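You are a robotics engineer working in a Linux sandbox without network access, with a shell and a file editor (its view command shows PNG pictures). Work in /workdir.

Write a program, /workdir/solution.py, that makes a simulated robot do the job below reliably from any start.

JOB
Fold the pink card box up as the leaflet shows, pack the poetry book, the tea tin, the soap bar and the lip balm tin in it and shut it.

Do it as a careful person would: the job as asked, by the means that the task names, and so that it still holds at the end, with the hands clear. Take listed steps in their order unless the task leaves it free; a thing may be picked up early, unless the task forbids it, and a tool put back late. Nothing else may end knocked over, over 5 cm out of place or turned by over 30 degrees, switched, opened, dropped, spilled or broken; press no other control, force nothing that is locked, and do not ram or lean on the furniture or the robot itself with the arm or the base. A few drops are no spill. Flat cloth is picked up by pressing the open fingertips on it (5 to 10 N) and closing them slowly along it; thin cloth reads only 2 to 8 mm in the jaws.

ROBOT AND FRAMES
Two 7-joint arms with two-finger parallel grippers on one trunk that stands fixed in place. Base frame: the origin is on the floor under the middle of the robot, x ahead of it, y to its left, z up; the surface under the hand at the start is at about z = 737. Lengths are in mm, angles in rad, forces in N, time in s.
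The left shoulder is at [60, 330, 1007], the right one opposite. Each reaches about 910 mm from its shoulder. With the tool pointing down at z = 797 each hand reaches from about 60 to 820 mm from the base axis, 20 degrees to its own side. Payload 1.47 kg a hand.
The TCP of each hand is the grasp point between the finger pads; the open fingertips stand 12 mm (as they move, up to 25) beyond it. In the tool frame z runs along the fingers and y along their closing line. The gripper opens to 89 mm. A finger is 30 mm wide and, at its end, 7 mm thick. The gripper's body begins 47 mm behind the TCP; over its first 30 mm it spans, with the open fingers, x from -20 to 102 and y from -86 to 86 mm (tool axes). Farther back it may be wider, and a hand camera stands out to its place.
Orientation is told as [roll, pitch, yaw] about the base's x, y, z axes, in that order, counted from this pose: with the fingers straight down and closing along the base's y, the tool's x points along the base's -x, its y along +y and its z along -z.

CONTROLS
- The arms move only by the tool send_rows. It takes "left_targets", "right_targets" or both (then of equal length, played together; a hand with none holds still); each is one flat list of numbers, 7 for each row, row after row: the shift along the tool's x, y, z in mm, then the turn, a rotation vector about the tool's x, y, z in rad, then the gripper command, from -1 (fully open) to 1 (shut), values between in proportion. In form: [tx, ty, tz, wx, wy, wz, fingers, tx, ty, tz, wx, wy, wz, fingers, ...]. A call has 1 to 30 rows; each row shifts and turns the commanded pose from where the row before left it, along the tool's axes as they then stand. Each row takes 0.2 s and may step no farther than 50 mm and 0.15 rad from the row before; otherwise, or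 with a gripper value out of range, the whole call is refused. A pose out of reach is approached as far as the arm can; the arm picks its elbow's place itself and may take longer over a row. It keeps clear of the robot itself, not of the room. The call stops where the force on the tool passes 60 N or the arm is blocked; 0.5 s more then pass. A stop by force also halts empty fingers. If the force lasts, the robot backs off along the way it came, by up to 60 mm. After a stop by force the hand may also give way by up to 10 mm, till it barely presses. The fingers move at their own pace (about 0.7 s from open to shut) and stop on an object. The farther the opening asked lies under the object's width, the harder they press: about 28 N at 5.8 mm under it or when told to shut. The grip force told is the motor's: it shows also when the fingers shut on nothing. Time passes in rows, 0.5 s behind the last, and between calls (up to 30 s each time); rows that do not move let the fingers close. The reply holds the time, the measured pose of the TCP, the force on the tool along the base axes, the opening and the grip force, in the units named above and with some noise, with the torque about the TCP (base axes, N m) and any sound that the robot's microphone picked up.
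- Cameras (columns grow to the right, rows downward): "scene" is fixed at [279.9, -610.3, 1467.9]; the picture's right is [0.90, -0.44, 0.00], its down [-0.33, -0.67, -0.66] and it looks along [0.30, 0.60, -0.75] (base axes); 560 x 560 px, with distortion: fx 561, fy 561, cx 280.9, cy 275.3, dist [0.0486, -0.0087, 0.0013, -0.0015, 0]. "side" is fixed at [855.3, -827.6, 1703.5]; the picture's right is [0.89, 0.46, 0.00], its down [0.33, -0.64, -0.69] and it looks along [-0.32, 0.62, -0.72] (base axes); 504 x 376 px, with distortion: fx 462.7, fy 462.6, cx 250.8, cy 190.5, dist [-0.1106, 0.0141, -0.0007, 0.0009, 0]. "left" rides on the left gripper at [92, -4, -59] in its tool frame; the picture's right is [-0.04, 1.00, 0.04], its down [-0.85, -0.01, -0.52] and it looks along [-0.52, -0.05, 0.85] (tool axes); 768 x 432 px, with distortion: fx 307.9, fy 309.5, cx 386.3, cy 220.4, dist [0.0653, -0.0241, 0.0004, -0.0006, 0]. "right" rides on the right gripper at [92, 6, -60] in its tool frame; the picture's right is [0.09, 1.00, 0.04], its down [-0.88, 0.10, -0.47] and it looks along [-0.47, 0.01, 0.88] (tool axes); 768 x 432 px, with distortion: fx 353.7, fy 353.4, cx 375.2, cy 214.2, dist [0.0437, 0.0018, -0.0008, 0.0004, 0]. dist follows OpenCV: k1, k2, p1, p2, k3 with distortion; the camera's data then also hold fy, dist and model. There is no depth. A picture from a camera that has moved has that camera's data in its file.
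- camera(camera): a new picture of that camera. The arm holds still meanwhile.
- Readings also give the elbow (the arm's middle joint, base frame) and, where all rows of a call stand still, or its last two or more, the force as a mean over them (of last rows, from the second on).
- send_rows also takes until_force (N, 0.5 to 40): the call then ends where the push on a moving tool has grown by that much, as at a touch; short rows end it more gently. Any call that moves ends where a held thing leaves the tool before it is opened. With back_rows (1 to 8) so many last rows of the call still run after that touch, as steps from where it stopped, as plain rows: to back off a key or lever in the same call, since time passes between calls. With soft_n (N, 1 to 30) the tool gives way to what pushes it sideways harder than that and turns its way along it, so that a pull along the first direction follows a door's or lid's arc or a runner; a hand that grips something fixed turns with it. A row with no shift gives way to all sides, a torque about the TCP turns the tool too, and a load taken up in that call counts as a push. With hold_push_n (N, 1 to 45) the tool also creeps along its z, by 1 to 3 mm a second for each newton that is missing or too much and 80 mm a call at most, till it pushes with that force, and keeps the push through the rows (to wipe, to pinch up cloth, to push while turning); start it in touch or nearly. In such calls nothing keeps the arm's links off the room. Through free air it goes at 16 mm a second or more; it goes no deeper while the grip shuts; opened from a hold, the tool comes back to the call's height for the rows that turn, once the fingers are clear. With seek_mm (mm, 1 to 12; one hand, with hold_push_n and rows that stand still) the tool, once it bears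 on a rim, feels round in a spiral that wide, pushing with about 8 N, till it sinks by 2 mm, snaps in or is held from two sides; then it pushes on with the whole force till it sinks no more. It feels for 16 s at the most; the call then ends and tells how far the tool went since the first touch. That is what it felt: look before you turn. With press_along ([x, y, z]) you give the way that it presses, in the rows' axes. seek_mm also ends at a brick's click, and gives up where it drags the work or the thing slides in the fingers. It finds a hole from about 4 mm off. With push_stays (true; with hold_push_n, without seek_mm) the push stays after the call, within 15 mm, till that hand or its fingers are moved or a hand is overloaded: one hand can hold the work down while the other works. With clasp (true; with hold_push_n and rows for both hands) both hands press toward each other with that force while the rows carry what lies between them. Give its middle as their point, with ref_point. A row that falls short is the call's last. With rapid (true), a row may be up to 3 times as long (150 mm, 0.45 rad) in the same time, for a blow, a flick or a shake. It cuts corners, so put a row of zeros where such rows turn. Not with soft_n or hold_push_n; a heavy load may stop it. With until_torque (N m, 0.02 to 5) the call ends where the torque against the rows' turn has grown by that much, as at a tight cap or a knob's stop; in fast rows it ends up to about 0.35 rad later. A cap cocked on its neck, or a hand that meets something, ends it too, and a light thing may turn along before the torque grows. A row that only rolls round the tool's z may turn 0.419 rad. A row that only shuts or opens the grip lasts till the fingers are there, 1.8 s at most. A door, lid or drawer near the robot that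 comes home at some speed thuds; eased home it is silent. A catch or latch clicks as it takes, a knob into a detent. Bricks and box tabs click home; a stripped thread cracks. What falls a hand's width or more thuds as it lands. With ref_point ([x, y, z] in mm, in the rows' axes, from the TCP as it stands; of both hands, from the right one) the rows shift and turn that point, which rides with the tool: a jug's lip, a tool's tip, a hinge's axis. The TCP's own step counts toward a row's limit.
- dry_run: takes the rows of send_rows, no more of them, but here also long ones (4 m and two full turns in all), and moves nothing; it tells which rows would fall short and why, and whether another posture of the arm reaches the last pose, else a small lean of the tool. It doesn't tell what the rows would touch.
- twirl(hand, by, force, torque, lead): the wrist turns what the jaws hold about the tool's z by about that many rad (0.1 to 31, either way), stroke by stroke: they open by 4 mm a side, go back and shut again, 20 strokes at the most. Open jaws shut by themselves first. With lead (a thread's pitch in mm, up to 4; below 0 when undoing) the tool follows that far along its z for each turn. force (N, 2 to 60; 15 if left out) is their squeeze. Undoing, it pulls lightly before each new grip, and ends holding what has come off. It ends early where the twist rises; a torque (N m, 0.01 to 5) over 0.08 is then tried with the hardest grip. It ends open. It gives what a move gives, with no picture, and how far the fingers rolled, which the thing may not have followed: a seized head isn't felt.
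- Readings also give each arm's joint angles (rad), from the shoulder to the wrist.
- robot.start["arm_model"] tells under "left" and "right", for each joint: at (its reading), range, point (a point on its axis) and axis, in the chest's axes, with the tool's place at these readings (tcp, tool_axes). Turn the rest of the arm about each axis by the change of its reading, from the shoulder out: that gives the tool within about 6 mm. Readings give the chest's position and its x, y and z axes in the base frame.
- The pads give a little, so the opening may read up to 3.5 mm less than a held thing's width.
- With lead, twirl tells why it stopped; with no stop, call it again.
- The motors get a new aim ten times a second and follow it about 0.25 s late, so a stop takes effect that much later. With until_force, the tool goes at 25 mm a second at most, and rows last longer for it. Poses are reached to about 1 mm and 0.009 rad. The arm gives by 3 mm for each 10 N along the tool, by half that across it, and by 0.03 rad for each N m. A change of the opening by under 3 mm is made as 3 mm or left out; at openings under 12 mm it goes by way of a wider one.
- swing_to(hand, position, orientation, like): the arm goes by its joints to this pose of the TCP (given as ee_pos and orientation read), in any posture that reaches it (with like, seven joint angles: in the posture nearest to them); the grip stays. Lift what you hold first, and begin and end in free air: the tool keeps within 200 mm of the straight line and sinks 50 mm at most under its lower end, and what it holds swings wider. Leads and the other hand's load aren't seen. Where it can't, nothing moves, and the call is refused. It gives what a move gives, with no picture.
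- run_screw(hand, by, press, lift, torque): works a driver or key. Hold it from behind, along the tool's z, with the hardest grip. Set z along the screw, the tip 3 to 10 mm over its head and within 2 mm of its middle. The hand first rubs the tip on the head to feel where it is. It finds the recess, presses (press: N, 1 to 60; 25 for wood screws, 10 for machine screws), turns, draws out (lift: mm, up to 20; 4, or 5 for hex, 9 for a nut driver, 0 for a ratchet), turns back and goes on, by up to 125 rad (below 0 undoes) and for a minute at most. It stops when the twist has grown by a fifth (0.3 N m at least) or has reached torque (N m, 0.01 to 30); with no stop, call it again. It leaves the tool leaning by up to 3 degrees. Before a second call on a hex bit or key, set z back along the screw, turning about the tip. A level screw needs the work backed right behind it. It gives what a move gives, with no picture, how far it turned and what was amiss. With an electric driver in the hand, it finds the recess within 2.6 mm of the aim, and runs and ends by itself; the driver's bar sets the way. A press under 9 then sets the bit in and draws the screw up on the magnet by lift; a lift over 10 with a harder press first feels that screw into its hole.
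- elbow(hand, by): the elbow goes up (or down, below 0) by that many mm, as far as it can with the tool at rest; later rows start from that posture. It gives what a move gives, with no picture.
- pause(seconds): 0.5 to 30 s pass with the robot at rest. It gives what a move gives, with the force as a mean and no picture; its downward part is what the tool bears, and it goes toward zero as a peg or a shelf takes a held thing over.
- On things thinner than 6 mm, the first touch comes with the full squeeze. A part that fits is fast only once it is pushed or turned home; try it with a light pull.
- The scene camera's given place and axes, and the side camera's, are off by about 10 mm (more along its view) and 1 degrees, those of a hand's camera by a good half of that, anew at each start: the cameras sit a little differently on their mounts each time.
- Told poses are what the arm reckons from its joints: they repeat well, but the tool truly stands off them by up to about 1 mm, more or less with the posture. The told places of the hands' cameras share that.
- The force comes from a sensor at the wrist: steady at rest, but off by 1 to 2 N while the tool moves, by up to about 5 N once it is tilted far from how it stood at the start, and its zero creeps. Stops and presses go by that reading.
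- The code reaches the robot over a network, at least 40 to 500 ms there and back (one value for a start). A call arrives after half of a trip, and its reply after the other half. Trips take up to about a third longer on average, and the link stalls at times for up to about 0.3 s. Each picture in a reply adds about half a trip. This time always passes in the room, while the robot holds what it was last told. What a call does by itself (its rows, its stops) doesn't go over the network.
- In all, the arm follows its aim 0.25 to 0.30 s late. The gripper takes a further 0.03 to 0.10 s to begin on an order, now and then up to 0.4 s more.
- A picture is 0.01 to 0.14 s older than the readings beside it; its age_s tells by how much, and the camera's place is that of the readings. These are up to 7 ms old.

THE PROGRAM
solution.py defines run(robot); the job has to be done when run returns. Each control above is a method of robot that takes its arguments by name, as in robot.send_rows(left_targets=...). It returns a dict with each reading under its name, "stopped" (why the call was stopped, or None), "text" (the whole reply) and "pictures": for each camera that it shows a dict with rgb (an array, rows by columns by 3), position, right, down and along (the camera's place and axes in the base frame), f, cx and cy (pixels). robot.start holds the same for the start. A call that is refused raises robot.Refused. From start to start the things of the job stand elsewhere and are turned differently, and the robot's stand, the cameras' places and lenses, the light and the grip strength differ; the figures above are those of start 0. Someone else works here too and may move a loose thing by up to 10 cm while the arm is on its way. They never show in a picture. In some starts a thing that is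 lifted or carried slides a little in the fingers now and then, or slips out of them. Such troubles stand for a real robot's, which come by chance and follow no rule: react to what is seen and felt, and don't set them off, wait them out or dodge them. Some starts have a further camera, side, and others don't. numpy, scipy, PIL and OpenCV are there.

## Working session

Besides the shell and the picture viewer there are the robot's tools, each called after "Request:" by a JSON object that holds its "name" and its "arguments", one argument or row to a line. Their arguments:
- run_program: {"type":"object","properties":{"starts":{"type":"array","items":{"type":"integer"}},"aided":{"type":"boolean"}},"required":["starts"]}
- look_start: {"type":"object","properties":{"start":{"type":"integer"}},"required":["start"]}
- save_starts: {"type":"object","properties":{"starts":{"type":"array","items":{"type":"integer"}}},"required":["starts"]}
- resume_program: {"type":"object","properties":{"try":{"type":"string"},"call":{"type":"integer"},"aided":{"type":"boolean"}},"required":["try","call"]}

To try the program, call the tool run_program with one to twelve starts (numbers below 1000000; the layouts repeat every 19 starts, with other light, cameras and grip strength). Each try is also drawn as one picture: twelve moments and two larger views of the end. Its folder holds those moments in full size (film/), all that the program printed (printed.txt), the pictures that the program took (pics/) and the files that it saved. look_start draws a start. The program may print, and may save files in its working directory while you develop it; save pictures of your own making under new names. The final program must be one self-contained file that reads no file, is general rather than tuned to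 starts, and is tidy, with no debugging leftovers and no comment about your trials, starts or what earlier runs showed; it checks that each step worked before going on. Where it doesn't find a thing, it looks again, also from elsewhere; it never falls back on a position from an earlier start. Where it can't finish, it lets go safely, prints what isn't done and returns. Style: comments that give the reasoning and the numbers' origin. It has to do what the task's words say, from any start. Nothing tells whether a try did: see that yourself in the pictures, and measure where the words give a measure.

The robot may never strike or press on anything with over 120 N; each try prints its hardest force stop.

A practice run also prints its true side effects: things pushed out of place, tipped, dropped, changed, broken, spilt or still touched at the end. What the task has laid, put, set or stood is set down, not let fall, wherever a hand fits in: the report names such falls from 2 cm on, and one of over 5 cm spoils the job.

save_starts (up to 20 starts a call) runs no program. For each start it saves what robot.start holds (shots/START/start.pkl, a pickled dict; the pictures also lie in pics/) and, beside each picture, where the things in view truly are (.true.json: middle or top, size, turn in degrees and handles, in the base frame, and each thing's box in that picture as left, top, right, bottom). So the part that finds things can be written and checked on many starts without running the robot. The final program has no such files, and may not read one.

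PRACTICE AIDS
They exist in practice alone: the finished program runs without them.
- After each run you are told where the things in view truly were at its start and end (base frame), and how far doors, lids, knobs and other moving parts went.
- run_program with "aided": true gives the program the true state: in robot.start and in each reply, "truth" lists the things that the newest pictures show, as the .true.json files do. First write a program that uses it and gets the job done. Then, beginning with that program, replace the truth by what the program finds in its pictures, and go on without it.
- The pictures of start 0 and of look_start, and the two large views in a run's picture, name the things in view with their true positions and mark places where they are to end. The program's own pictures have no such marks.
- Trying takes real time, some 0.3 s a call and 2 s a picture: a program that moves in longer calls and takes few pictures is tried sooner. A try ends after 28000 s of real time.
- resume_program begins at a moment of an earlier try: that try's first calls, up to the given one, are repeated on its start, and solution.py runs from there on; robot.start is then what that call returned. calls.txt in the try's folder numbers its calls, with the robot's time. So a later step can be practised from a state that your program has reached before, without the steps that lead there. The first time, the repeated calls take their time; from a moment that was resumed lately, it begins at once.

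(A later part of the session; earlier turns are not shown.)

```bash
cd /workdir && cat src/40_fold.py src/70_run.py
```

```text
# ----------------------------------------------------------------------------
# Folding: one hand pins the blank to the table, the other one bends a panel
# ----------------------------------------------------------------------------

PAD_OPENING = 32  # a finger is stiffest against a push on its pad when nearly shut


def pad_poses(bench, crease, out, heading):
    """Poses for a finger's pad that faces a crease from the direction `out`."""
    def pose(reach, h, lean=8):
        tip = [*(crease + reach * unit(out)), h]
        return bench.box.pose(tip, heading, lean * unit(out), PAD_OPENING, unit(out))
    return pose


def prise(bench, hand, pad, out, length, stiff):
    """Bend up a panel that lies flat, so that a finger gets under it afterwards.

    No finger fits under flat card. So the pad's lower edge pushes on the card's
    edge, toward the crease, and takes it up by friction. `stiff` is the force
    that bends the panel; with a friction of about 0.8, 7 N more is ample.
    Bent by 50 degrees, the panel stays up by about 20.
    """
    arms = bench.arms
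    way, up = np.array([*unit(out), 0]), np.array([0, 0, 1])
    arc = np.linspace(5, 50, 6)
    radial = np.outer(cosd(arc), way) + np.outer(sind(arc), up)
    rising = np.outer(-sind(arc), way) + np.outer(cosd(arc), up)
    for push, down in (stiff + 7, 5), (stiff + 10, 7), (stiff + 13, 9):
        bench.fly({hand: pad(length + 7, 12)})
        unloaded = arms.force(hand)
        bench.work(hand, [pad(length + 7, 0), pad(length, 0), pad(length, 0)],
                   [down * up, down * up + 2 * way, down * up + push * way], step=3)
        dbg.show(bench, 'in', hand)  #D
        bench.work(hand, [pad(length * cosd(a), 1 + length * sind(a)) for a in arc],
                   push * radial - stiff * np.minimum(arc / 16, 1)[:, None] * rising, step=4, settle=1)
        dbg.show(bench, 'lifted', hand)  #D
        held = (arms.force(hand) - unloaded) @ bench.box.axes @ radial[-1] > push / 3
        bench.work(hand, pad(length + 4, length * sind(arc[-1])), step=8)
        if held:
            return
    raise Unfinished('a panel does not come up from the table')


def fold_panel(bench, hand, pad, out, length, stiff, angle):
    """Push a raised panel over to `angle` and keep it there till the crease has set."""
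    def at(a):
        # The pad bears on the panel's edge with 9 mm to spare, later on its face.
        lean = np.interp(a, [15, 50, 90, 140], [8, 14, 14, 0])
        edge = length * unit(a) + CARD / 2 * np.array([sind(a), 1 - cosd(a)])
        reach, h = edge - 9 * unit(max(a, 90 - lean))
        return pad(reach, max(h, 3), lean)

    arc = np.linspace(15, angle, 12)
    loads = [stiff * np.array([*(sind(a) * unit(out)), max(-cosd(a), 0)]) for a in arc]
    bench.fly({hand: pad(length + 4, .7 * length)})
    bench.work(hand, pad(length + 4, 3), step=5)
    bench.work(hand, [at(a) for a in arc], loads, step=6)
    bench.arms.wait(6)
    dbg.show(bench, 'over', hand)  #D
    bench.work(hand, [at(a) for a in np.linspace(angle, angle / 2, 4)] + [pad(.8 * length, 70)], step=12)
    bench.withdraw(hands=[hand])


def fold_side(bench, hand):
    """Card springs back by 40 % of its bend, so a side goes far over to stay upright."""
    k, out = SIGN[hand], OUTWARD[hand]
    pad = pad_poses(bench, (k * SIDE_U, 0), out, 90)
    bench.pin(OTHER[hand], (-55 * k, 0), 90, (-12 * k, 0), lambda: pad(WALL + 7, 160))
    if bench.bends.get(hand + ' side', 0) < 15:
        prise(bench, hand, pad, out, WALL, 2.7)
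    fold_panel(bench, hand, pad, out, WALL, 2.7, 158)


def fold_ears(bench, hand):
    """Sweep both ears of a side inward with the shut fingers, and as far over.

    The fingers push low down, where they do not lever the side outward again.
    """
    k = SIGN[hand]

    def at(end, a, h=7):
        # The fingers, 30 by 26 mm, just touch the ear 10 mm from its tip.
        clear = 15 * abs(cosd(a)) + 13 * abs(sind(a)) + CARD / 2
        u, v = (46 if end < 0 else 40.5) * unit(90 + a) + clear * unit(a)
        return bench.box.pose([k * (SIDE_U + u), end * (EAR_V + v), h], OUTWARD[hand], (-3 * k, 0))

    bench.pin(OTHER[hand], (-42 * k, 12), 90, (-18 * k, 15), lambda: at(-1, -58, 160))
    for end, name in (-1, ' front ear'), (1, ' back ear'):
        if bench.bends.get(hand + name, 0) < 70:
            # Folding the side over has bent its ears outward by up to 45 degrees.
            bench.fly({hand: at(end, -58, 70)})
            bench.work(hand, at(end, -58, 14), step=20)
            bench.work(hand, [at(end, a) for a in np.linspace(-55, 158, 15)], step=8)
            bench.arms.wait(3)
            dbg.show(bench, 'ear', hand)  #D
            bench.work(hand, [at(end, a) for a in (135, 110, 90, 72)] + [at(end, 72, 70)], step=14)
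    bench.fly({hand: bench.box.pose([120 * k, 0, 160], OUTWARD[hand])})


def fold_front_wall(bench, hand):
    """Raise the front wall, with the inner wall still standing on top of it."""
    k = SIGN[hand]
    pad = pad_poses(bench, (18 * k, -WALL_V), 270, OUTWARD[hand])
    bench.pin(OTHER[hand], (-42 * k, 12), 90, (-18 * k, 15), lambda: pad(100, 160))
    bench.fly({hand: pad(100, 80)})
    # Friction first kinks the strip at its double crease, 47 mm from the edge;
    # the push is nearly in line with the pin, so the blank does not turn.
    if bench.bends.get('front wall', 0) < 10 and bench.bends.get('wall top', 0) < 10:
        prise(bench, hand, pad_poses(bench, (-20 * k, -99), 270, OUTWARD[hand]), 270, 47, 4.5)
    bench.work(hand, [pad(100, 25), pad(100, 10)], step=12)
    bench.work(hand, pad(100, 3), step=4)
    bench.work(hand, [pad(*p) for p in ((84, 3), (80, 13), (76, 25), (69, 38), (58, 52))], step=5)
    bench.work(hand, [pad(*p, 10) for p in ((38, 65), (15, 74), (-8, 76), (-19, 75))], step=8)
    bench.arms.wait(2)
    dbg.show(bench, 'step4', hand)  #D
    bench.work(hand, [pad(10, 74, 10), pad(40, 66, 15), pad(60, 66, 15), pad(60, 100, 15)], step=15)
    bench.fly({hand: bench.box.pose([120 * k, -40, 160], OUTWARD[hand])})


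def roll_inner_wall(bench, hand):
    """Roll the inner wall over the ears and keep it down by pinning the floor before it."""
    k = SIGN[hand]

    def at(wall, bend, press=5, beyond=0):
        """The fingers on the inner wall, `bend` degrees on from a front wall at `wall`."""
        slope = wall + bend - 90
        lean = np.interp(slope, [-40, 0, 110, 170], [-30, -15, -15, 5])
        along, normal = unit(90 - slope), unit(180 - slope)
        corners = np.array([(7, 0), (-7, 0), (-13, 7), (13, 7)]) @ turn([0, 0, lean])[:2, :2]
        point = (np.array([-WALL_V, CARD / 2]) + WALL * unit(180 - wall)
                 + 7 * unit(180 - wall - min(.7 * bend, 90))
                 + (np.interp(slope, [0, 45, 90, 180], [24, 31, 33, 36]) + beyond) * along
                 + (CARD / 2 + max(-corners @ normal)) * normal)
        give = press * normal * ([1.3, .5] if press > 0 else 1)
        return bench.box.pose([22 * k, *(point - give)], OUTWARD[hand], (0, lean))

    bench.pin(OTHER[hand], (-42 * k, 12), 90, (-18 * k, 15),
              lambda: bench.box.pose([120 * k, -40, 160], OUTWARD[hand]))
    bench.fly({hand: raised(at(50, 22, -20, 45), 25)})
    bench.work(hand, [at(50, 22, -20, 45), at(50, 22, -20)])
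    bench.work(hand, [at(*p) for p in ((50, 22, 0), (62, 26, 1), (76, 32, 2), (84, 40, 3), (85, 50))], step=6)
    bench.work(hand, [at(*p) for p in ((85, 65), (85, 80), (85, 95), (86, 110), (87, 125),
                                       (88, 140), (89, 155), (90, 166))], step=3)
    dbg.show(bench, 'rolled', hand)  #D
    bench.press(hand, (22 * k, -23), OUTWARD[hand], (8 * k, 0), 20)
    latch_inner_wall(bench, OTHER[hand])
    stand_back(bench)


def latch_inner_wall(bench, hand):
    """Pinch the double wall flat, which runs the tabs into their slots, and press them home."""
    k = SIGN[hand]

    def at(width, h, outside=-57):
        return bench.box.pose([60 * k, outside + max(width, 10) / 2, h], OUTWARD[hand], (14 * k, 0), width)

    bench.withdraw(90, [hand])
    bench.fly({hand: at(50, 75, -66)})
    bench.work(hand, at(50, 15, -66), step=12)
    bench.work(hand, [at(50, 9, -66)] + [at(width, 9) for width in (36, 28, 22, 16, 10, 0)],
               step=3, settle=3)
    dbg.show(bench, 'pinch', hand)  #D
    thickness = bench.arms.measured(hand).width
    bench.work(hand, at(26, 9, -64), settle=3)
    bench.work(hand, at(26, 62, -64), step=14)
    if thickness > 4 * CARD + 1:  # wall, ear and inner wall, with some air
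        raise Unfinished('the inner wall does not lie against the front wall')
    bench.work(hand, at(0, 62, -56), settle=3)
    bench.press(hand, (60 * k, -50), OUTWARD[hand], (14 * k, 0), 28, WALL + CARD)


def stand_back(bench):
    """Both hands off the box and beside it, where their cameras see all of it."""
    bench.withdraw(160)
    bench.fly({hand: bench.box.pose([170 * SIGN[hand], 40, 200], OUTWARD[hand]) for hand in HANDS})


def side_grip(bench, hand, tilt, width, off=0):
    """The pose for gripping a side wall with the tray tipped up about its back crease."""
    front, up = np.array([38, 22.5]) + off * unit(48)
    v, h = front * unit(180 - tilt) + up * unit(90 - tilt)
    return bench.box.pose([SIGN[hand] * SIDE_U, WALL_V + v, CARD / 2 + h], 90,
                          (0, min(tilt, 88) - 42), width)


def grip_side(bench, hand, tilt):
    bench.fly({hand: side_grip(bench, hand, tilt, 34, 80)})
    bench.work(hand, side_grip(bench, hand, tilt, 34), step=14)
    bench.work(hand, side_grip(bench, hand, tilt, 0), settle=3)
    dbg.show(bench, 'grip', hand)  #D
    if not 1 < bench.arms.measured(hand).width < 2 * CARD:
        raise Unfinished('the side wall is not between the fingers')


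def release_side(bench, hand, tilt):
    bench.work(hand, side_grip(bench, hand, tilt, 30), settle=3)
    bench.work(hand, side_grip(bench, hand, tilt, 30, 85), step=20)


def fold_back_wall(bench, hand):
    """Fold the back crease by tipping the tray up while the lid stays on the table.

    The crease springs back to about 45 degrees, where the box rests on its lid.
    That leaves the lid's wings and flap flat, to be folded like the sides.
    """
    k = SIGN[hand]
    bench.pin(OTHER[hand], (-50 * k, WING_V), 90, (-12 * k, 9),
              lambda: bench.box.pose([150 * k, 40, 160]))
    grip_side(bench, hand, 0)
    arc = [*range(10, 90, 10), 87, 92]
    bench.work(hand, [side_grip(bench, hand, a, 0) for a in arc],
               [[0, *7 * unit(210 - a)] for a in arc], step=5, spin=3, settle=1)
    dbg.show(bench, 'up', hand)  #D
    bench.arms.wait(6)
    bench.work(hand, [side_grip(bench, hand, a, 0) for a in (80, 65, 50)], step=5, spin=4)
    release_side(bench, hand, 50)
    bench.fly({hand: bench.box.pose([160 * k, 60, 160], 90 - 45 * k)})


def fold_wing(bench, hand):
    k, out = SIGN[hand], OUTWARD[hand]
    pad = pad_poses(bench, (k * WING_U, WING_V), out, 90)
    bench.pin(OTHER[hand], (-42 * k, 145), 90 + 25 * k, (-18 * k, 0), lambda: pad(WING + 7, 160))
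    if bench.bends.get(hand + ' wing', 0) < 15:
        prise(bench, hand, pad, out, WING, 3)
    fold_panel(bench, hand, pad, out, WING, 3.5, 162)


def fold_flap(bench, hand):
    """The flap is bent only square: its springing against the front wall keeps the lid shut."""
    k = SIGN[hand]
    middle, aside = (pad_poses(bench, (u * k, FLAP_V), 90, OUTWARD[hand]) for u in (10, 55))
    bench.pin(OTHER[hand], (-42 * k, 145), 90 + 25 * k, (-18 * k, 0), lambda: aside(0, 160))
    bench.fly({hand: middle(FLAP + 7, 70)})
    if bench.bends.get('flap', 0) < 15:
        prise(bench, hand, middle, 90, FLAP, 5.5)
    fold_panel(bench, hand, aside, 90, FLAP, 4.5, 90)


def tip_tray_down(bench, hand):
    """Tip the box from its lid back onto its floor."""
    k, tilt = SIGN[hand], bench.bends['tray']
    bench.withdraw()
    bench.fly({OTHER[hand]: bench.box.pose([-220 * k, 40, 200], OUTWARD[OTHER[hand]])})
    grip_side(bench, hand, tilt)
    bench.work(hand, [side_grip(bench, hand, a, 0) for a in np.linspace(tilt, 0, 4)],
               step=5, spin=4, settle=1)
    release_side(bench, hand, 0)
    stand_back(bench)


def shut_lid(bench, hand):
    """One hand brings the lid over, while the other holds the tray and then tucks the flap in."""
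    k, front, box = SIGN[hand], OTHER[hand], bench.box
    hinge = np.array([WALL_V, WALL + CARD / 2])

    def behind(wall, below, off=0):
        """The fingers' front edge on the lid's top corner, `below` their tips."""
        v, h = (FLAP_V - WALL_V) * unit(wall) + [WALL_V + 17 + off, CARD / 2] - below * unit(80)
        return box.pose([30 * k, v, h], 90, (0, 10))

    def on_lid(slope, reach, lean):
        """The tips' front edge on the lid, `reach` from its hinge, with the back wall upright."""
        v, h = hinge + reach * unit(180 - slope) + CARD / 2 * unit(90 - slope) + 15 * unit(-lean)
        return box.pose([30 * k, v, h], 90, (0, lean))

    def in_front(v, h, lean=8):
        return box.pose([-20 * k, v, h], 270, (0, -lean))

    def on_flap(slope, bend, off=0):
        """The tips' rear edge on the flap, 22 mm from its crease."""
        way = 180 - slope + bend
        return in_front(*(hinge + LID * unit(180 - slope) + 22 * unit(way)
                          + (CARD / 2 + off) * unit(way - 90) - 15 * unit(8)))

    wall = bench.bends['back wall']
    bench.withdraw(200)
    bench.fly({hand: box.pose([100 * k, -30, 200]), front: box.pose([-150 * k, -60, 150], 270)})
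    bench.fly({hand: behind(wall, -60, 15), front: in_front(-66, 90, 21)})
    bench.press(front, (-20 * k, -66), 270, (0, -21), 28, WALL + CARD - 9.3)
    bench.work(hand, behind(wall, 35, 15), step=20)
    bench.work(hand, [behind(*p) for p in ((wall, 35), (60, 30), (80, 26), (98, 24))], step=10)
    dbg.show(bench, 'up', *HANDS)  #D
    way = (75, 72, 12), (66, 52, 16), (57, 34, 20), (48, 22, 25), (36, 22, 25)
    bench.work(hand, [on_lid(*p) for p in way],
               [[0, *130 / reach * unit(115 - slope)] for slope, reach, _ in way], step=5, settle=1)
    # Pressed flat on the lid over its hinge, the fingertips both pin the box and set the lid's slope.
    bench.work(hand, on_lid(33, 22, 33), [0, 1, 20], step=4, settle=1)
    dbg.show(bench, 'pinned', hand)  #D
    touch, _ = bench.pins.pop(front)
    bench.pins[hand] = on_lid(33, 22, 33), 20
    bench.work(front, [touch, in_front(-72, 50, 21)], step=6)
    bench.work(front, in_front(-105, 70, 15), step=20)
    bench.pins[hand] = on_lid(25, 22, 25), 20
    bench.work(front, [in_front(-105, 105), on_flap(25, 45, 18)], step=15, settle=1)
    for slope, bend in (25, 50), (25, 70), (25, 90), (24, 109), (21, 109), (18, 107), (15, 105):
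        bench.pins[hand] = on_lid(slope, 22, slope), 20
        load = np.interp(bend, [45, 95], [0, 6]) * unit(90 - slope + bend)
        bench.work(front, on_flap(slope, bend), [0, *load], step=4, settle=1)
        if slope in (24, 15): dbg.show(bench, f'{slope}', *HANDS)  #D
    bench.pins[hand] = on_lid(10, 22, 10), 25
    bench.work(front, on_flap(15, 105, 15), step=6)
    dbg.show(bench, 'off', *HANDS)  #D
    bench.work(front, [in_front(-72, 85), box.pose([-75 * k, -36, 85], 270, (-15 * k, -8))], step=20)
    bench.press(front, (-75 * k, -36), 270, (-15 * k, -8), 12, WALL + CARD)
    bench.arms.wait(10)
    stand_back(bench)


# ----------------------------------------------------------------------------
# The job
# ----------------------------------------------------------------------------

def crease(bench, fold, hand, bends):
    """Do a step of the leaflet till the cameras show its creases at about these angles."""
    for _ in range(3):
        try:
            fold(bench, hand)
            trouble = None
        except Unfinished as error:
            trouble = error
            dbg.log('TROUBLE', error)  #D
            let_go(bench)
            stand_back(bench)
        bench.bends = {**bench.bends, **bends}
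        bench.locate(bends)
        wrong = [name for name, angle in bends.items() if abs(bench.bends[name] - angle) > 17]
        if not wrong:
            return
        dbg.log('WRONG', wrong)  #D
    raise trouble or Unfinished(f'the {wrong[0]} does not stay folded')


def let_go(bench):
    """Open a hand that grips card, and lift both clear."""
    for hand in HANDS:
        if hand not in bench.pins and bench.arms.aim[hand].width == 0 < bench.arms.measured(hand).width - 1:
            bench.arms.move({hand: bench.arms.aim[hand]._replace(width=30)}, settle=3)
    bench.withdraw(160)


def steps(bench, lead):
    """The leaflet's steps, with the angles at which the creases come to rest."""
    other = OTHER[lead]
    for hand in lead, other:
        yield f'fold the {hand} side up', crease, fold_side, hand, {hand + ' side': 88, hand + ' front ear': -22, hand + ' back ear': -22}
    for hand in other, lead:
        yield f'fold the {hand} ears in', crease, fold_ears, hand, {hand + ' front ear': 87, hand + ' back ear': 87}
    yield 'fold the front wall up', crease, fold_front_wall, lead, {'front wall': 46, 'wall top': 16, 'inner wall': 6}
    yield 'roll the inner wall in', crease, roll_inner_wall, lead, {'front wall': 89, 'wall top': 91, 'inner wall': 88}
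    yield 'fold the back wall up', crease, fold_back_wall, lead, {'tray': 46}
    for hand in other, lead:
        yield f'fold the {hand} wing', crease, fold_wing, hand, {hand + ' wing': 92}
    yield 'fold the flap', crease, fold_flap, lead, {'flap': 51}
    yield 'set the box on its floor', crease, tip_tray_down, lead, {'tray': 0, 'back wall': 44}
    for name in GIFTS:
        yield f'pack the {name}', pack, name
    yield 'shut the lid', crease, shut_lid, lead, {'back wall': 88, 'lid': 92, 'flap': 88}


def run(robot):
    robot = dbg.wrap(robot)  #D
    bench = Bench(robot)
    try:
        bench.survey()
        for what, step, *arguments in steps(bench, lay_out(bench)):
            dbg.mark(bench, what)  #D
            step(bench, *arguments)
    except Unfinished as error:
        print('Not done:', error)
    dbg.state()  #D
```

```bash
cd /workdir && cat src/50_carry.py src/60_place.py dev/dbg.py dev/build.sh dev/off.py
```

```text
# ----------------------------------------------------------------------------
# Carrying the gifts
# ----------------------------------------------------------------------------

GRIP_H = 4     # the fingertips over a gift's underside
CARRY_H = 60   # a gift's underside on its way: 14 mm over the box's walls
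FINGER = 16    # a finger's thickness as far up as the walls reach

Grip = namedtuple('Grip', 'hand heading lean')  # heading: of the camera, in the base frame


def span(gift, heading):
    """The gift's size between the jaws."""
    return gift.size[int(abs(wrap(heading - gift.yaw, 180)) < 45)]


def grip_pose(bench, gift, grip):
    """A leaning hand, which reaches farther, leans away from its camera and not across the jaws."""
    return bench.table.pose([*gift.middle, GRIP_H + 12 * sind(grip.lean)], grip.heading,
                            -grip.lean * unit(grip.heading), span(gift, grip.heading))


def view_pose(pose):
    """From here the camera looks nearly straight down on what the hand would take at `pose`."""
    return Pose(pose.pos - pose.rot @ [35, 0, 120], pose.rot, OPEN)


def in_box(bench, gift):
    u, v, _ = bench.box.local([*gift.middle, 0])
    return 'inner wall' in bench.bends and abs(u) < SIDE_U and abs(v) < WALL_V


def fits_for_packing(name, gift, grip):
    """There is room for fingers before and behind the row of gifts, and round the first one."""
    lengthwise = span(gift, grip.heading) == gift.size[0]
    return not grip.lean and (name == 'lip balm tin' or lengthwise != (name == 'soap bar'))


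def choose_grip(bench, name, packing):
    gift = bench.gifts[name]
    occupied = bench.gift_map(but=name) | bench.clutter
    if bench.bends and not in_box(bench, gift):
        occupied = occupied | footprint(bench.box, bench.bends)

    def cost(grip):
        pose = grip_pose(bench, gift, grip)
        spare = min(spare_reach(grip.hand, p) for p in (pose, raised(pose, CARRY_H), view_pose(pose)))
        aside = (pose.width / 2 + 12) * unit(grip.heading + 90)
        fingers = patch_of(*(rectangle(gift.middle + k * aside, grip.heading, (32, 20)) for k in (1, -1)))
        camera = patch_of(rectangle(gift.middle + 90 * unit(grip.heading), grip.heading, (60, 60)))
        homeward = abs(wrap(grip.heading - bearing(SHOULDER[grip.hand] - pose.pos)))
        return (10000 * (spare < 10) + 1000 * (homeward < 60)  # beyond joint 7's range
                + 5000 * occupied[fingers].mean() + 400 * bench.clutter[camera].mean()
                + 500 * (packing and not fits_for_packing(name, gift, grip))
                + 10 * grip.lean - spare - homeward / 4)

    return min((Grip(hand, gift.yaw + a, lean) for hand in HANDS for lean in (0, 20, 35)
                for a in range(0, 360, 15 if name == 'lip balm tin' else 90)), key=cost)


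def make_way(bench, hand):
    """Both hands up and over the open lid, and the other one out to its side."""
    other = OTHER[hand]
    bench.withdraw(160)
    bench.fly({other: ROOM.pose([SIGN[other] * 400, 330, LOOKOUT_Z - 50], OUTWARD[other])})


def lower(bench, hand, pose):
    """Go down till something is touched; returns how far short of `pose` that was."""
    bench.arms.move({hand: pose}, step=4, until_force=5)
    return (bench.arms.measured(hand).pos - pose.pos)[2]


def holds(bench, hand, width):
    return abs(bench.arms.measured(hand).width - width) < 8


def pick_up(bench, name, packing):
    """Look closely and take a gift. Returns the grip, or None if it has to be tried anew."""
    grip = choose_grip(bench, name, packing)
    hand, known = grip.hand, bench.gifts[name]
    dbg.log('pick', name, grip, known)  #D
    make_way(bench, hand)
    lookout = view_pose(grip_pose(bench, known, grip))
    bench.fly({hand: raised(lookout, 40)})
    bench.fly({hand: lookout})
    views = bench.look(hand)
    seen = find_gift(views, name, bench.table.origin[2])
    dbg.gift(bench, views, name, seen)  #D
    bench.gifts[name] = gift = seen or bench.seek(name)
    twist = 0 if name == 'lip balm tin' else wrap(gift.yaw - known.yaw, 180)
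    if not seen or np.linalg.norm(gift.middle - known.middle) > 12 or abs(twist) > 12:
        return None
    grip = grip._replace(heading=grip.heading + twist)
    pose = grip_pose(bench, gift, grip)
    opened = pose._replace(width=pose.width + 16)
    bench.fly({hand: raised(opened, 50 if in_box(bench, gift) else 30)})
    if lower(bench, hand, opened) < 4:
        bench.arms.move({hand: pose._replace(width=0)}, settle=4)
        dbg.show(bench, f'gripped {pose.width:.1f}', hand)  #D
        if holds(bench, hand, pose.width):
            bench.arms.move({hand: raised(pose._replace(width=0), CARRY_H)}, step=12)
            if holds(bench, hand, pose.width):
                return grip
    bench.arms.move({hand: bench.arms.aim[hand]._replace(width=opened.width)}, settle=3)
    return None


def set_down(bench, name, grip, gift, floor, via=()):
    """Carry what the hand holds to where `gift` says, on the height `floor`. False if it is lost."""
    hand, arms = grip.hand, bench.arms
    width = arms.measured(hand).width
    pose = grip_pose(bench, gift, grip)._replace(width=0)
    above = raised(pose, floor + CARRY_H)
    for goal in [arms.aim[hand]._replace(pos=np.array([*p[:2], above.pos[2]])) for p in via] + [above]:
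        arms.fly({hand: goal}, step=25)
        if not holds(bench, hand, width):
            dbg.show(bench, 'LOST', hand)  #D
            return False
    dbg.gift(bench, bench.look(hand), name, 'held', floor + CARRY_H)  #D
    short = lower(bench, hand, raised(pose, floor - 5)) - 5
    dbg.show(bench, f'lowered {short:.1f}', hand)  #D
    kept = holds(bench, hand, width)
    arms.move({hand: arms.aim[hand]._replace(width=width + 8)}, settle=3)
    arms.move({hand: raised(arms.aim[hand], 50)}, step=10)
    bench.gifts[name] = gift
    return kept


def park(bench, name, grip, keep_clear):
    """Set the gift in hand down on the nearest free spot that is in easy reach."""
    def room(mask):
        return CELL * ndimage.distance_transform_edt(~mask)

    gift = bench.gifts[name]
    # Half a gift's length is 33 mm, and a finger beside it needs 25 mm more.
    slack = np.min([room(bench.clutter | bench.gift_map(but=name)) - 62, room(~bench.top) - 45,
                    room(keep_clear) - 42, 685 - np.linalg.norm(GRID - SHOULDER[grip.hand][:2], axis=-1)], axis=0)
    cost = np.linalg.norm(GRID - gift.middle, axis=-1) - 100 * np.minimum(slack, 0)
    spot = GRID.reshape(-1, 2)[np.argmin(cost)].astype(float)
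    dbg.log('park', name, spot, slack.flat[np.argmin(cost)])  #D
    set_down(bench, name, grip, gift._replace(middle=spot), 0)


def clear_away(bench, zone):
    """Park the gifts that lie in a zone."""
    for _ in range(12):
        inside = bench.gifts_in(zone)
        if not inside:
            return
        grip = pick_up(bench, inside[0], packing=False)
        if grip:
            park(bench, inside[0], grip, zone)
    raise Unfinished('a gift is still in the way')


def slot(bench, name, end):
    """A gift's place in the row, which begins with the soap at the box's `end` (-1 or 1).

    The row leaves a finger's room at that end, and room for the lid's wing at the other.
    """
    widths = np.array([gift.size[1] for gift in bench.gifts.values()])
    first, last = SIDE_U - FINGER - 5, -(SIDE_U - 11)
    gap = (first - last - widths.sum()) / 3
    index = list(bench.gifts).index(name)
    u = end * (first - widths[:index].sum() - index * gap - widths[index] / 2)
    size = bench.gifts[name].size
    v = max(-WALL_V + 3 * CARD + FINGER + 3 + size[0] / 2, 2) if index else 2
    return Gift(bench.box.base([u, v, 0])[:2], bench.box.yaw + 90, size)


def pack(bench, name):
    for _ in range(8):
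        grip = pick_up(bench, name, packing=True)
        if not grip:
            continue
        box, hand = bench.box, grip.hand
        if not fits_for_packing(name, bench.gifts[name], grip):
            park(bench, name, grip, grown(footprint(box, bench.bends), 30 / CELL))
            continue
        first = name == 'soap bar'
        end = SIGN[hand] if first else np.sign(box.local([*bench.gifts['soap bar'].middle, 0])[0])
        grip = grip._replace(heading=box.yaw + (270 if first else OUTWARD[hand]))
        u, v, _ = box.local(bench.arms.tip(hand))
        via = box.base([(np.sign(u) * max(abs(u), 200), w, 0) for w in (v, -20)]) if v > 0 else ()
        place = slot(bench, name, end)
        if set_down(bench, name, grip, place, CARD, via):
            bench.fly({hand: view_pose(grip_pose(bench, place, grip))})
            views = bench.look(hand)
            seen = find_gift(views, name, box.origin[2] + CARD)
            dbg.gift(bench, views, name, seen)  #D
            if seen and in_box(bench, seen):
                bench.gifts[name] = seen
                return
    raise Unfinished(f'the {name} does not get into the box')


# ----------------------------------------------------------------------------
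# Laying the blank where both hands can work on it
# ----------------------------------------------------------------------------

def both_halves(half):
    return np.array([(u, v, 0) for u, v in half] + [(-u, v, 0) for u, v in half[::-1]], float)


# The blank, and the room round it that the fingers need while they fold it.
BLANK = both_halves([(102, -149), (150, -90), (150, 80), (137, 175), (86, 231)])
FOLDING_ROOM = both_halves([(50, -182), (140, -125), (185, -95), (185, 90), (170, 180), (80, 262)])


def choose_place(bench):
    """The place with the most reach to spare that has the floor on the table and room round it.

    Returns it with the hand that leads: the one that works at the lid's far end.
    """
    def cost(choice):
        box, lead = choice
        k = SIGN[lead]
        spare = min(spare_reach(lead, box.pose([10 * k, 221, 70], 90, (0, 8))),  # at the flap
                    spare_reach(OTHER[lead], box.pose([-50 * k, WING_V, 130], 90, (-12 * k, 9))))
        room = patch_of(box.base(FOLDING_ROOM))
        borne = patch_of(box.base(both_halves([(SIDE_U + 8, -WALL_V - 15), (SIDE_U + 8, FLAP_V)])))
        return (np.count_nonzero(borne & ~bench.top) + np.count_nonzero(room & bench.clutter)
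                + 30 * np.mean(~bench.top[room]) + 6 * len(bench.gifts_in(room))
                - min(spare, 40) + abs(box.origin[0] - 400) / 20 + abs(box.origin[1]) / 20)

    # Off the middle, the box turns to face the robot, which keeps both wrists within their range.
    return min(((Frame(bench.table.base([x, y, 0]), -90 + y / 12), lead) for lead in HANDS
                for x in range(370, 481, 10) for y in range(-160, 161, 10)), key=cost)


def centred(bench, middle, yaw):
    return Frame(bench.table.base([*(middle - MIDDLE_V * unit(yaw + 90)), 0]), yaw)


def plan_slide(bench, goal):
    """Find where the blank has room to turn on its way to `goal`.

    Returns the way as rows of (x, y, yaw) for the blank's middle, and the area swept.
    """
    start, end = (box.base([0, MIDDLE_V, 0])[:2] for box in (bench.box, goal))
    yaws = bench.box.yaw, bench.box.yaw + wrap(goal.yaw - bench.box.yaw)
    clutter = grown(bench.clutter, 9 / CELL)
    plans = []
    for shift in np.mgrid[-20:141:20, -120:121:20].reshape(2, -1).T:
        spot = end + shift
        corners = [*start, yaws[0]], [*spot, yaws[0]], [*spot, yaws[1]], [*end, yaws[1]]
        way = np.vstack([np.linspace(a, b, n) for a, b, n in zip(corners, corners[1:], (5, 13, 5))])
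        swept = grown(patch_of(*(centred(bench, p[:2], p[2]).base(BLANK) for p in way)), 9 / CELL)
        cost = (5 * np.count_nonzero(swept & clutter) + 200 * len(bench.gifts_in(swept))
                + np.linalg.norm(shift) + np.linalg.norm(spot - start))
        plans.append((cost, way, swept))
    return min(plans, key=lambda plan: plan[0])[1:]


def slide(bench, way):
    """Take the blank along under both hands: their pads grip it far better than the table does."""
    def poses(hand, h):
        k = SIGN[hand]
        return [Frame(bench.table.base([x, y, 0]), yaw - (way[0, 2] + way[-1, 2]) / 2 - 90)
                .pose([85 * k, 0, h], 90 - 45 * k) for x, y, yaw in way]

    pressing = CARD - 4  # the arms give by that much at about 8 N
    bench.withdraw(60)
    bench.fly({hand: poses(hand, 60)[0] for hand in HANDS})
    bench.fly({hand: poses(hand, 10)[0] for hand in HANDS})
    bench.arms.move({hand: poses(hand, pressing)[0] for hand in HANDS}, step=3, settle=1)
    dbg.show(bench, 'slide', *HANDS)  #D
    bench.arms.move({hand: poses(hand, pressing) for hand in HANDS}, step=10, spin=4)
    dbg.show(bench, 'slid', *HANDS)  #D
    bench.arms.move({hand: raised(bench.arms.aim[hand], 10) for hand in HANDS}, step=4)
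    bench.box = centred(bench, way[-1, :2], way[-1, 2])
    bench.withdraw(180)
    bench.locate()


def lay_out(bench):
    """Bring the blank to its place, parking gifts that are in its way. Returns the leading hand."""
    goal, lead = choose_place(bench)
    dbg.log('goal', goal.origin, goal.yaw, lead)  #D
    for _ in range(6):
        way, swept = plan_slide(bench, goal)
        dbg.log('way', way[[0, 5, 17, -1]].tolist(), np.count_nonzero(swept & bench.clutter))  #D
        clear_away(bench, swept | patch_of(goal.base(FOLDING_ROOM)))
        if np.linalg.norm(goal.local(bench.box.origin)) < 6 and abs(wrap(goal.yaw - bench.box.yaw)) < 3:
            return lead
        # The hands can go round each other by a quarter turn; then they take a new hold.
        slide(bench, way[np.abs(way[:, 2] - way[0, 2]) <= 95])
    raise Unfinished('the blank does not slide to where it can be folded')

import pickle
np.set_printoptions(precision=1,suppress=True,linewidth=200)
class Dbg:
    def __init__(s): s.f=open('log.txt','w'); s.n=0; s.T={}; s.all={}; s.t=0
    def log(s,*a): print(*a,file=s.f,flush=True)
    def note(s,r):
        s.T={t['name'].replace('pink card box ',''):t for t in r.get('truth',[])}; s.all.update(s.T); s.t=r.get('time',s.t)
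    def wrap(s,robot):
        d=s
        class W:
            start=robot.start; Refused=robot.Refused
            def __getattr__(w,name):
                def f(**k):
                    r=getattr(robot,name)(**k); d.n+=1; d.note(r)
                    if name not in('camera','dry_run'):
                        ex=[l for l in r['text'].split('\n') if not l.startswith(('left_','right_','time','chest','left joints','right joints','stops so far'))]
                        if ex and 'changed by as much' not in ex[0]: d.log(f'  [{d.n}] TEXT',' | '.join(ex)[:260])
                    return r
                return f
        s.note(robot.start); s.r=W(); return s.r
    def frame(s,z=None):
        t=s.all['pink card box']; a=t['yaw']
        if 'left side' in s.T and 'right side' in s.T:
            a=bearing(np.subtract(s.T['right side']['pivot'],s.T['left side']['pivot']))
        c=np.array(t['centre'][:2]); v=unit(a+90)
        if t['tilt']>10: c=c-v*54.2*(1-cosd(t['tilt']))
        return Frame([*c,z if z else t['foot_top_z'][0]],a)
    def show(s,job,tag,*hs):
        o=f'[{s.n}] {tag}'; b=job.box; A=job.arms
        for h in hs: o+=f" {h[0]} tip{b.local(A.tip(h))} F{A.force(h)@b.axes} w{A.reply[h+'_width']}"
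        o+=' '+' '.join(f"{''.join(x[0] for x in n.split()).upper()}={t['now']:.0f}" for n,t in sorted(s.T.items()) if 'now' in t and abs(t['now'])>2.5 and abs(t['now']-getattr(s,'prev',{}).get(n,0))>1.5)
        s.prev={**getattr(s,'prev',{}),**{n:t['now'] for n,t in s.T.items() if 'now' in t and abs(t['now']-getattr(s,'prev',{}).get(n,0))>1.5}}
        if 'pink card box' in s.T:
            t=s.T['pink card box']; o+=f" box{b.local(t['centre'])} {t['yaw']:.0f} {t['tilt']}"
        s.log(' '.join(o.split()))
    def state(s):
        s.log('STATE',' '.join(f"{''.join(x[0] for x in n.split()).upper()}={t['now']:.0f}" for n,t in sorted(s.all.items()) if 'now' in t))
    def pic(s,c,name=None):
        r=s.r.camera(camera=c)
        if name:
            pickle.dump(r,open(name+'.pkl','wb')); cv2.imwrite(name+'.png',r['pictures'][c]['rgb'][...,::-1])
        return r
    def keep(s,bench,views,**k):
        s.k=getattr(s,'k',0)+1
        pickle.dump(dict(pics=[v.picture for v in views],cams=[vars(v.camera) for v in views],box=vars(bench.box),bends=bench.bends,truth=dict(s.all),now=list(s.T),**k),open(f'v{s.k:02d}.pkl','wb')); return f'v{s.k:02d}'
    def seen(s,bench,views,share,box=None,bends=None):
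        tag='seen' if box is None else 'POOR'; box=box or bench.box; bends=bench.bends if bends is None else bends
        o=f'[{s.n}] {tag} {s.keep(bench,views)} {share:.2f}'
        if 'pink card box' in s.all:
            t=s.frame(box.origin[2]); o+=f' err{t.local(box.origin)[:2]} {wrap(box.yaw-t.yaw):.1f}'
            for n,a in bends.items():
                k={'flap':'lid flap','left wing':'left lid wing','right wing':'right lid wing'}.get(n,n); tilt=s.all['pink card box']['tilt']
                true=tilt if n=='tray' else s.all.get(k,{'now':999})['now']-(tilt if n=='back wall' else 0)
                if abs(a-true)>5: o+=f' {n}={a:.0f}/{true:.0f}'
        else:
            o+=f' {box.origin[:2]} {box.yaw:.1f} '+' '.join(f"{''.join(x[0] for x in n.split()).upper()}={a:.0f}" for n,a in bends.items() if abs(a-getattr(s,'pb',{}).get(n,0))>4); s.pb=bends
        s.log(' '.join(o.split()))
    def gift(s,bench,views,name,g,h=0):
        if isinstance(g,str): g=find_gift(views,name,bench.table.origin[2]+h)
        o=f'[{s.n}] gift {name} h{h} {s.keep(bench,views,name=name,h=h)} '
        if g: o+=f"{bench.box.local([*g.middle,0])[:2]} {wrap(g.yaw-bench.box.yaw-90,180):.0f} {g.size}"
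        if name in s.all: t=s.all[name]; o+=f" true{bench.box.local(t['centre'])} {wrap(t['yaw']-bench.box.yaw,180):.0f} {t['size'][1::-1]} {t['tilt']}"
        s.log(' '.join(o.split()))
    def mark(s,bench,what):
        s.log(f'== [{s.n}] {s.t:.0f}s {what}')
        pickle.dump(dict(cams={h:vars(c) for h,c in bench.cameras.items()},box=vars(bench.box),bends=bench.bends,gifts={n:tuple(g) for n,g in bench.gifts.items()},top=np.packbits(bench.top),clutter=np.packbits(bench.clutter),pins={h:(tuple(p),f) for h,(p,f) in bench.pins.items()},aim={h:tuple(p) for h,p in bench.arms.aim.items()},model=bench.arms.model,what=what),open(f'm{s.n}.pkl','wb'))
dbg=Dbg()
dbg.model={'left': {'at': [1.59663, -0.67265, -1.14162, 2.12703, -0.61505, 1.37706, -2.45009], 'range': [[-3.05433, 3.05433], [-2.02458, 2.05949], [-3.05433, 3.05433], [-0.05236, 3.15905], [-3.05433, 3.05433], [-1.65806, 3.10669], [-3.05433, 3.05433]], 'point': [[60.0, 330.0, 0.0], [60.0, 330.0, 0.0], [64.7, 512.5, 229.2], [112.0, 494.2, 242.8], [408.9, 306.8, 238.8], [408.9, 306.8, 238.8], [467.5, 258.4, 141.8]], 'axis': [[0.0, 0.0, -1.0], [0.9997, -0.0257, 0.0], [-0.016, -0.6229, -0.7821], [0.4343, 0.7002, -0.5666], [-0.7564, 0.6251, 0.1928], [0.637, 0.7709, -0.0006], [0.0005, 0.0003, 1.0]], 'slides': [False, False, False, False, False, False, False], 'tcp': [467.4, 258.3, -8.0], 'tool_axes': [[-1.0, -0.001, 0.0005], [-0.001, 1.0, -0.0003], [-0.0005, -0.0003, -1.0]]}, 'right': {'at': [1.76592, -0.62797, -1.33204, 2.06787, -0.63338, 1.30551, -2.46371], 'range': [[-3.05433, 3.05433], [-2.02458, 2.05949], [-3.05433, 3.05433], [-0.05236, 3.15905], [-3.05433, 3.05433], [-1.65806, 3.10669], [-3.05433, 3.05433]], 'point': [[60.0, -330.0, 0.0], [60.0, -330.0, 0.0], [93.4, -498.9, 237.1], [141.5, -479.1, 244.4], [440.3, -297.1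, 214.3], [440.3, -297.1, 214.3], [499.3, -249.5, 117.2]], 'axis': [[0.0, 0.0, 1.0], [-0.981, -0.1939, 0.0], [0.1139, -0.5763, 0.8092], [-0.3845, 0.7255, 0.5708], [0.7509, 0.6055, -0.2638], [-0.6278, 0.7784, 0.0], [-0.0013, -0.0011, -1.0]], 'slides': [False, False, False, False, False, False, False], 'tcp': [499.1, -249.6, -32.6], 'tool_axes': [[-1.0, -0.0007, 0.0013], [-0.0007, 1.0, -0.0011], [-0.0013, -0.0011, -1.0]]}}
#!/bin/bash
# usage: build.sh [experiment file]   (no argument: final, debug lines stripped)
cd /workdir
if [ -z "$1" ]; then cat src/*.py | grep -v '#D$' > solution.py
else cat src/*.py dev/dbg.py "$@" > solution.py; fi
python -c "import ast;ast.parse(open('/workdir/solution.py').read())"
"""offline access to the program's code"""
import glob,pickle,time,sys
exec(''.join(l for f in sorted(glob.glob('/workdir/src/*.py')) for l in open(f) if not l.rstrip().endswith('#D')))
np.set_printoptions(precision=1,suppress=True,linewidth=200)
def true_frame(T):
    P=[];Q=[]
    for n,(par,c) in PANELS.items():
        t=T.get({'flap':'lid flap','left wing':'left lid wing','right wing':'right lid wing'}.get(n,n))
        if t and 'ear' not in n and 'wing' not in n: P.append(t['pivot'][:2]); Q.append((c[0]+c[-1])[:2]/2)
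    P=np.array(P)@[1,1j];Q=np.array(Q)@[1,1j]; r=np.vdot(Q-Q.mean(),P-P.mean()); r/=abs(r); o=P.mean()-r*Q.mean()
    return Frame([o.real,o.imag,T['pink card box']['foot_top_z'][0]],np.degrees(np.angle(r)))
def overlay(v,box=None,bends={},masks=False):
    im=v.picture['rgb'][...,::-1].copy()
    if masks: im[v.card]=im[v.card]//2+np.uint8([100,0,120]); im[v.bare]=im[v.bare]//2+np.uint8([0,100,0]); im[v.hidden]=im[v.hidden]//2+np.uint8([120,0,0])
    if box: cv2.polylines(im,[(o*16).astype('i4') for o in v.outlines(box,bends)],True,(255,255,0),1,cv2.LINE_AA,4)
    return im
def sheet(I,n,s=1,path='/tmp/v.png'):
    I=[cv2.resize(i,None,fx=s,fy=s,interpolation=cv2.INTER_AREA) for i in I]; I+=[I[0]*0]*(-len(I)%n)
    cv2.imwrite(path,np.vstack([np.hstack(I[i:i+n]) for i in range(0,len(I),n)]))
def load(n):
    f=f'runs/040_start{n}/'; s=pickle.load(open(f+'survey.pkl','rb')); b,err=pickle.load(open(f+'cal.pkl','rb')); b=Frame(b['origin'],b['yaw'])
    cams={h:Camera([s[t+h] for t in 'ACB']) for h in HANDS}
    for h in HANDS: cams[h].error=err[h]
    return s,b,cams,[View(s[t+h],cams[h]) for h in HANDS for t in 'ACB']
```

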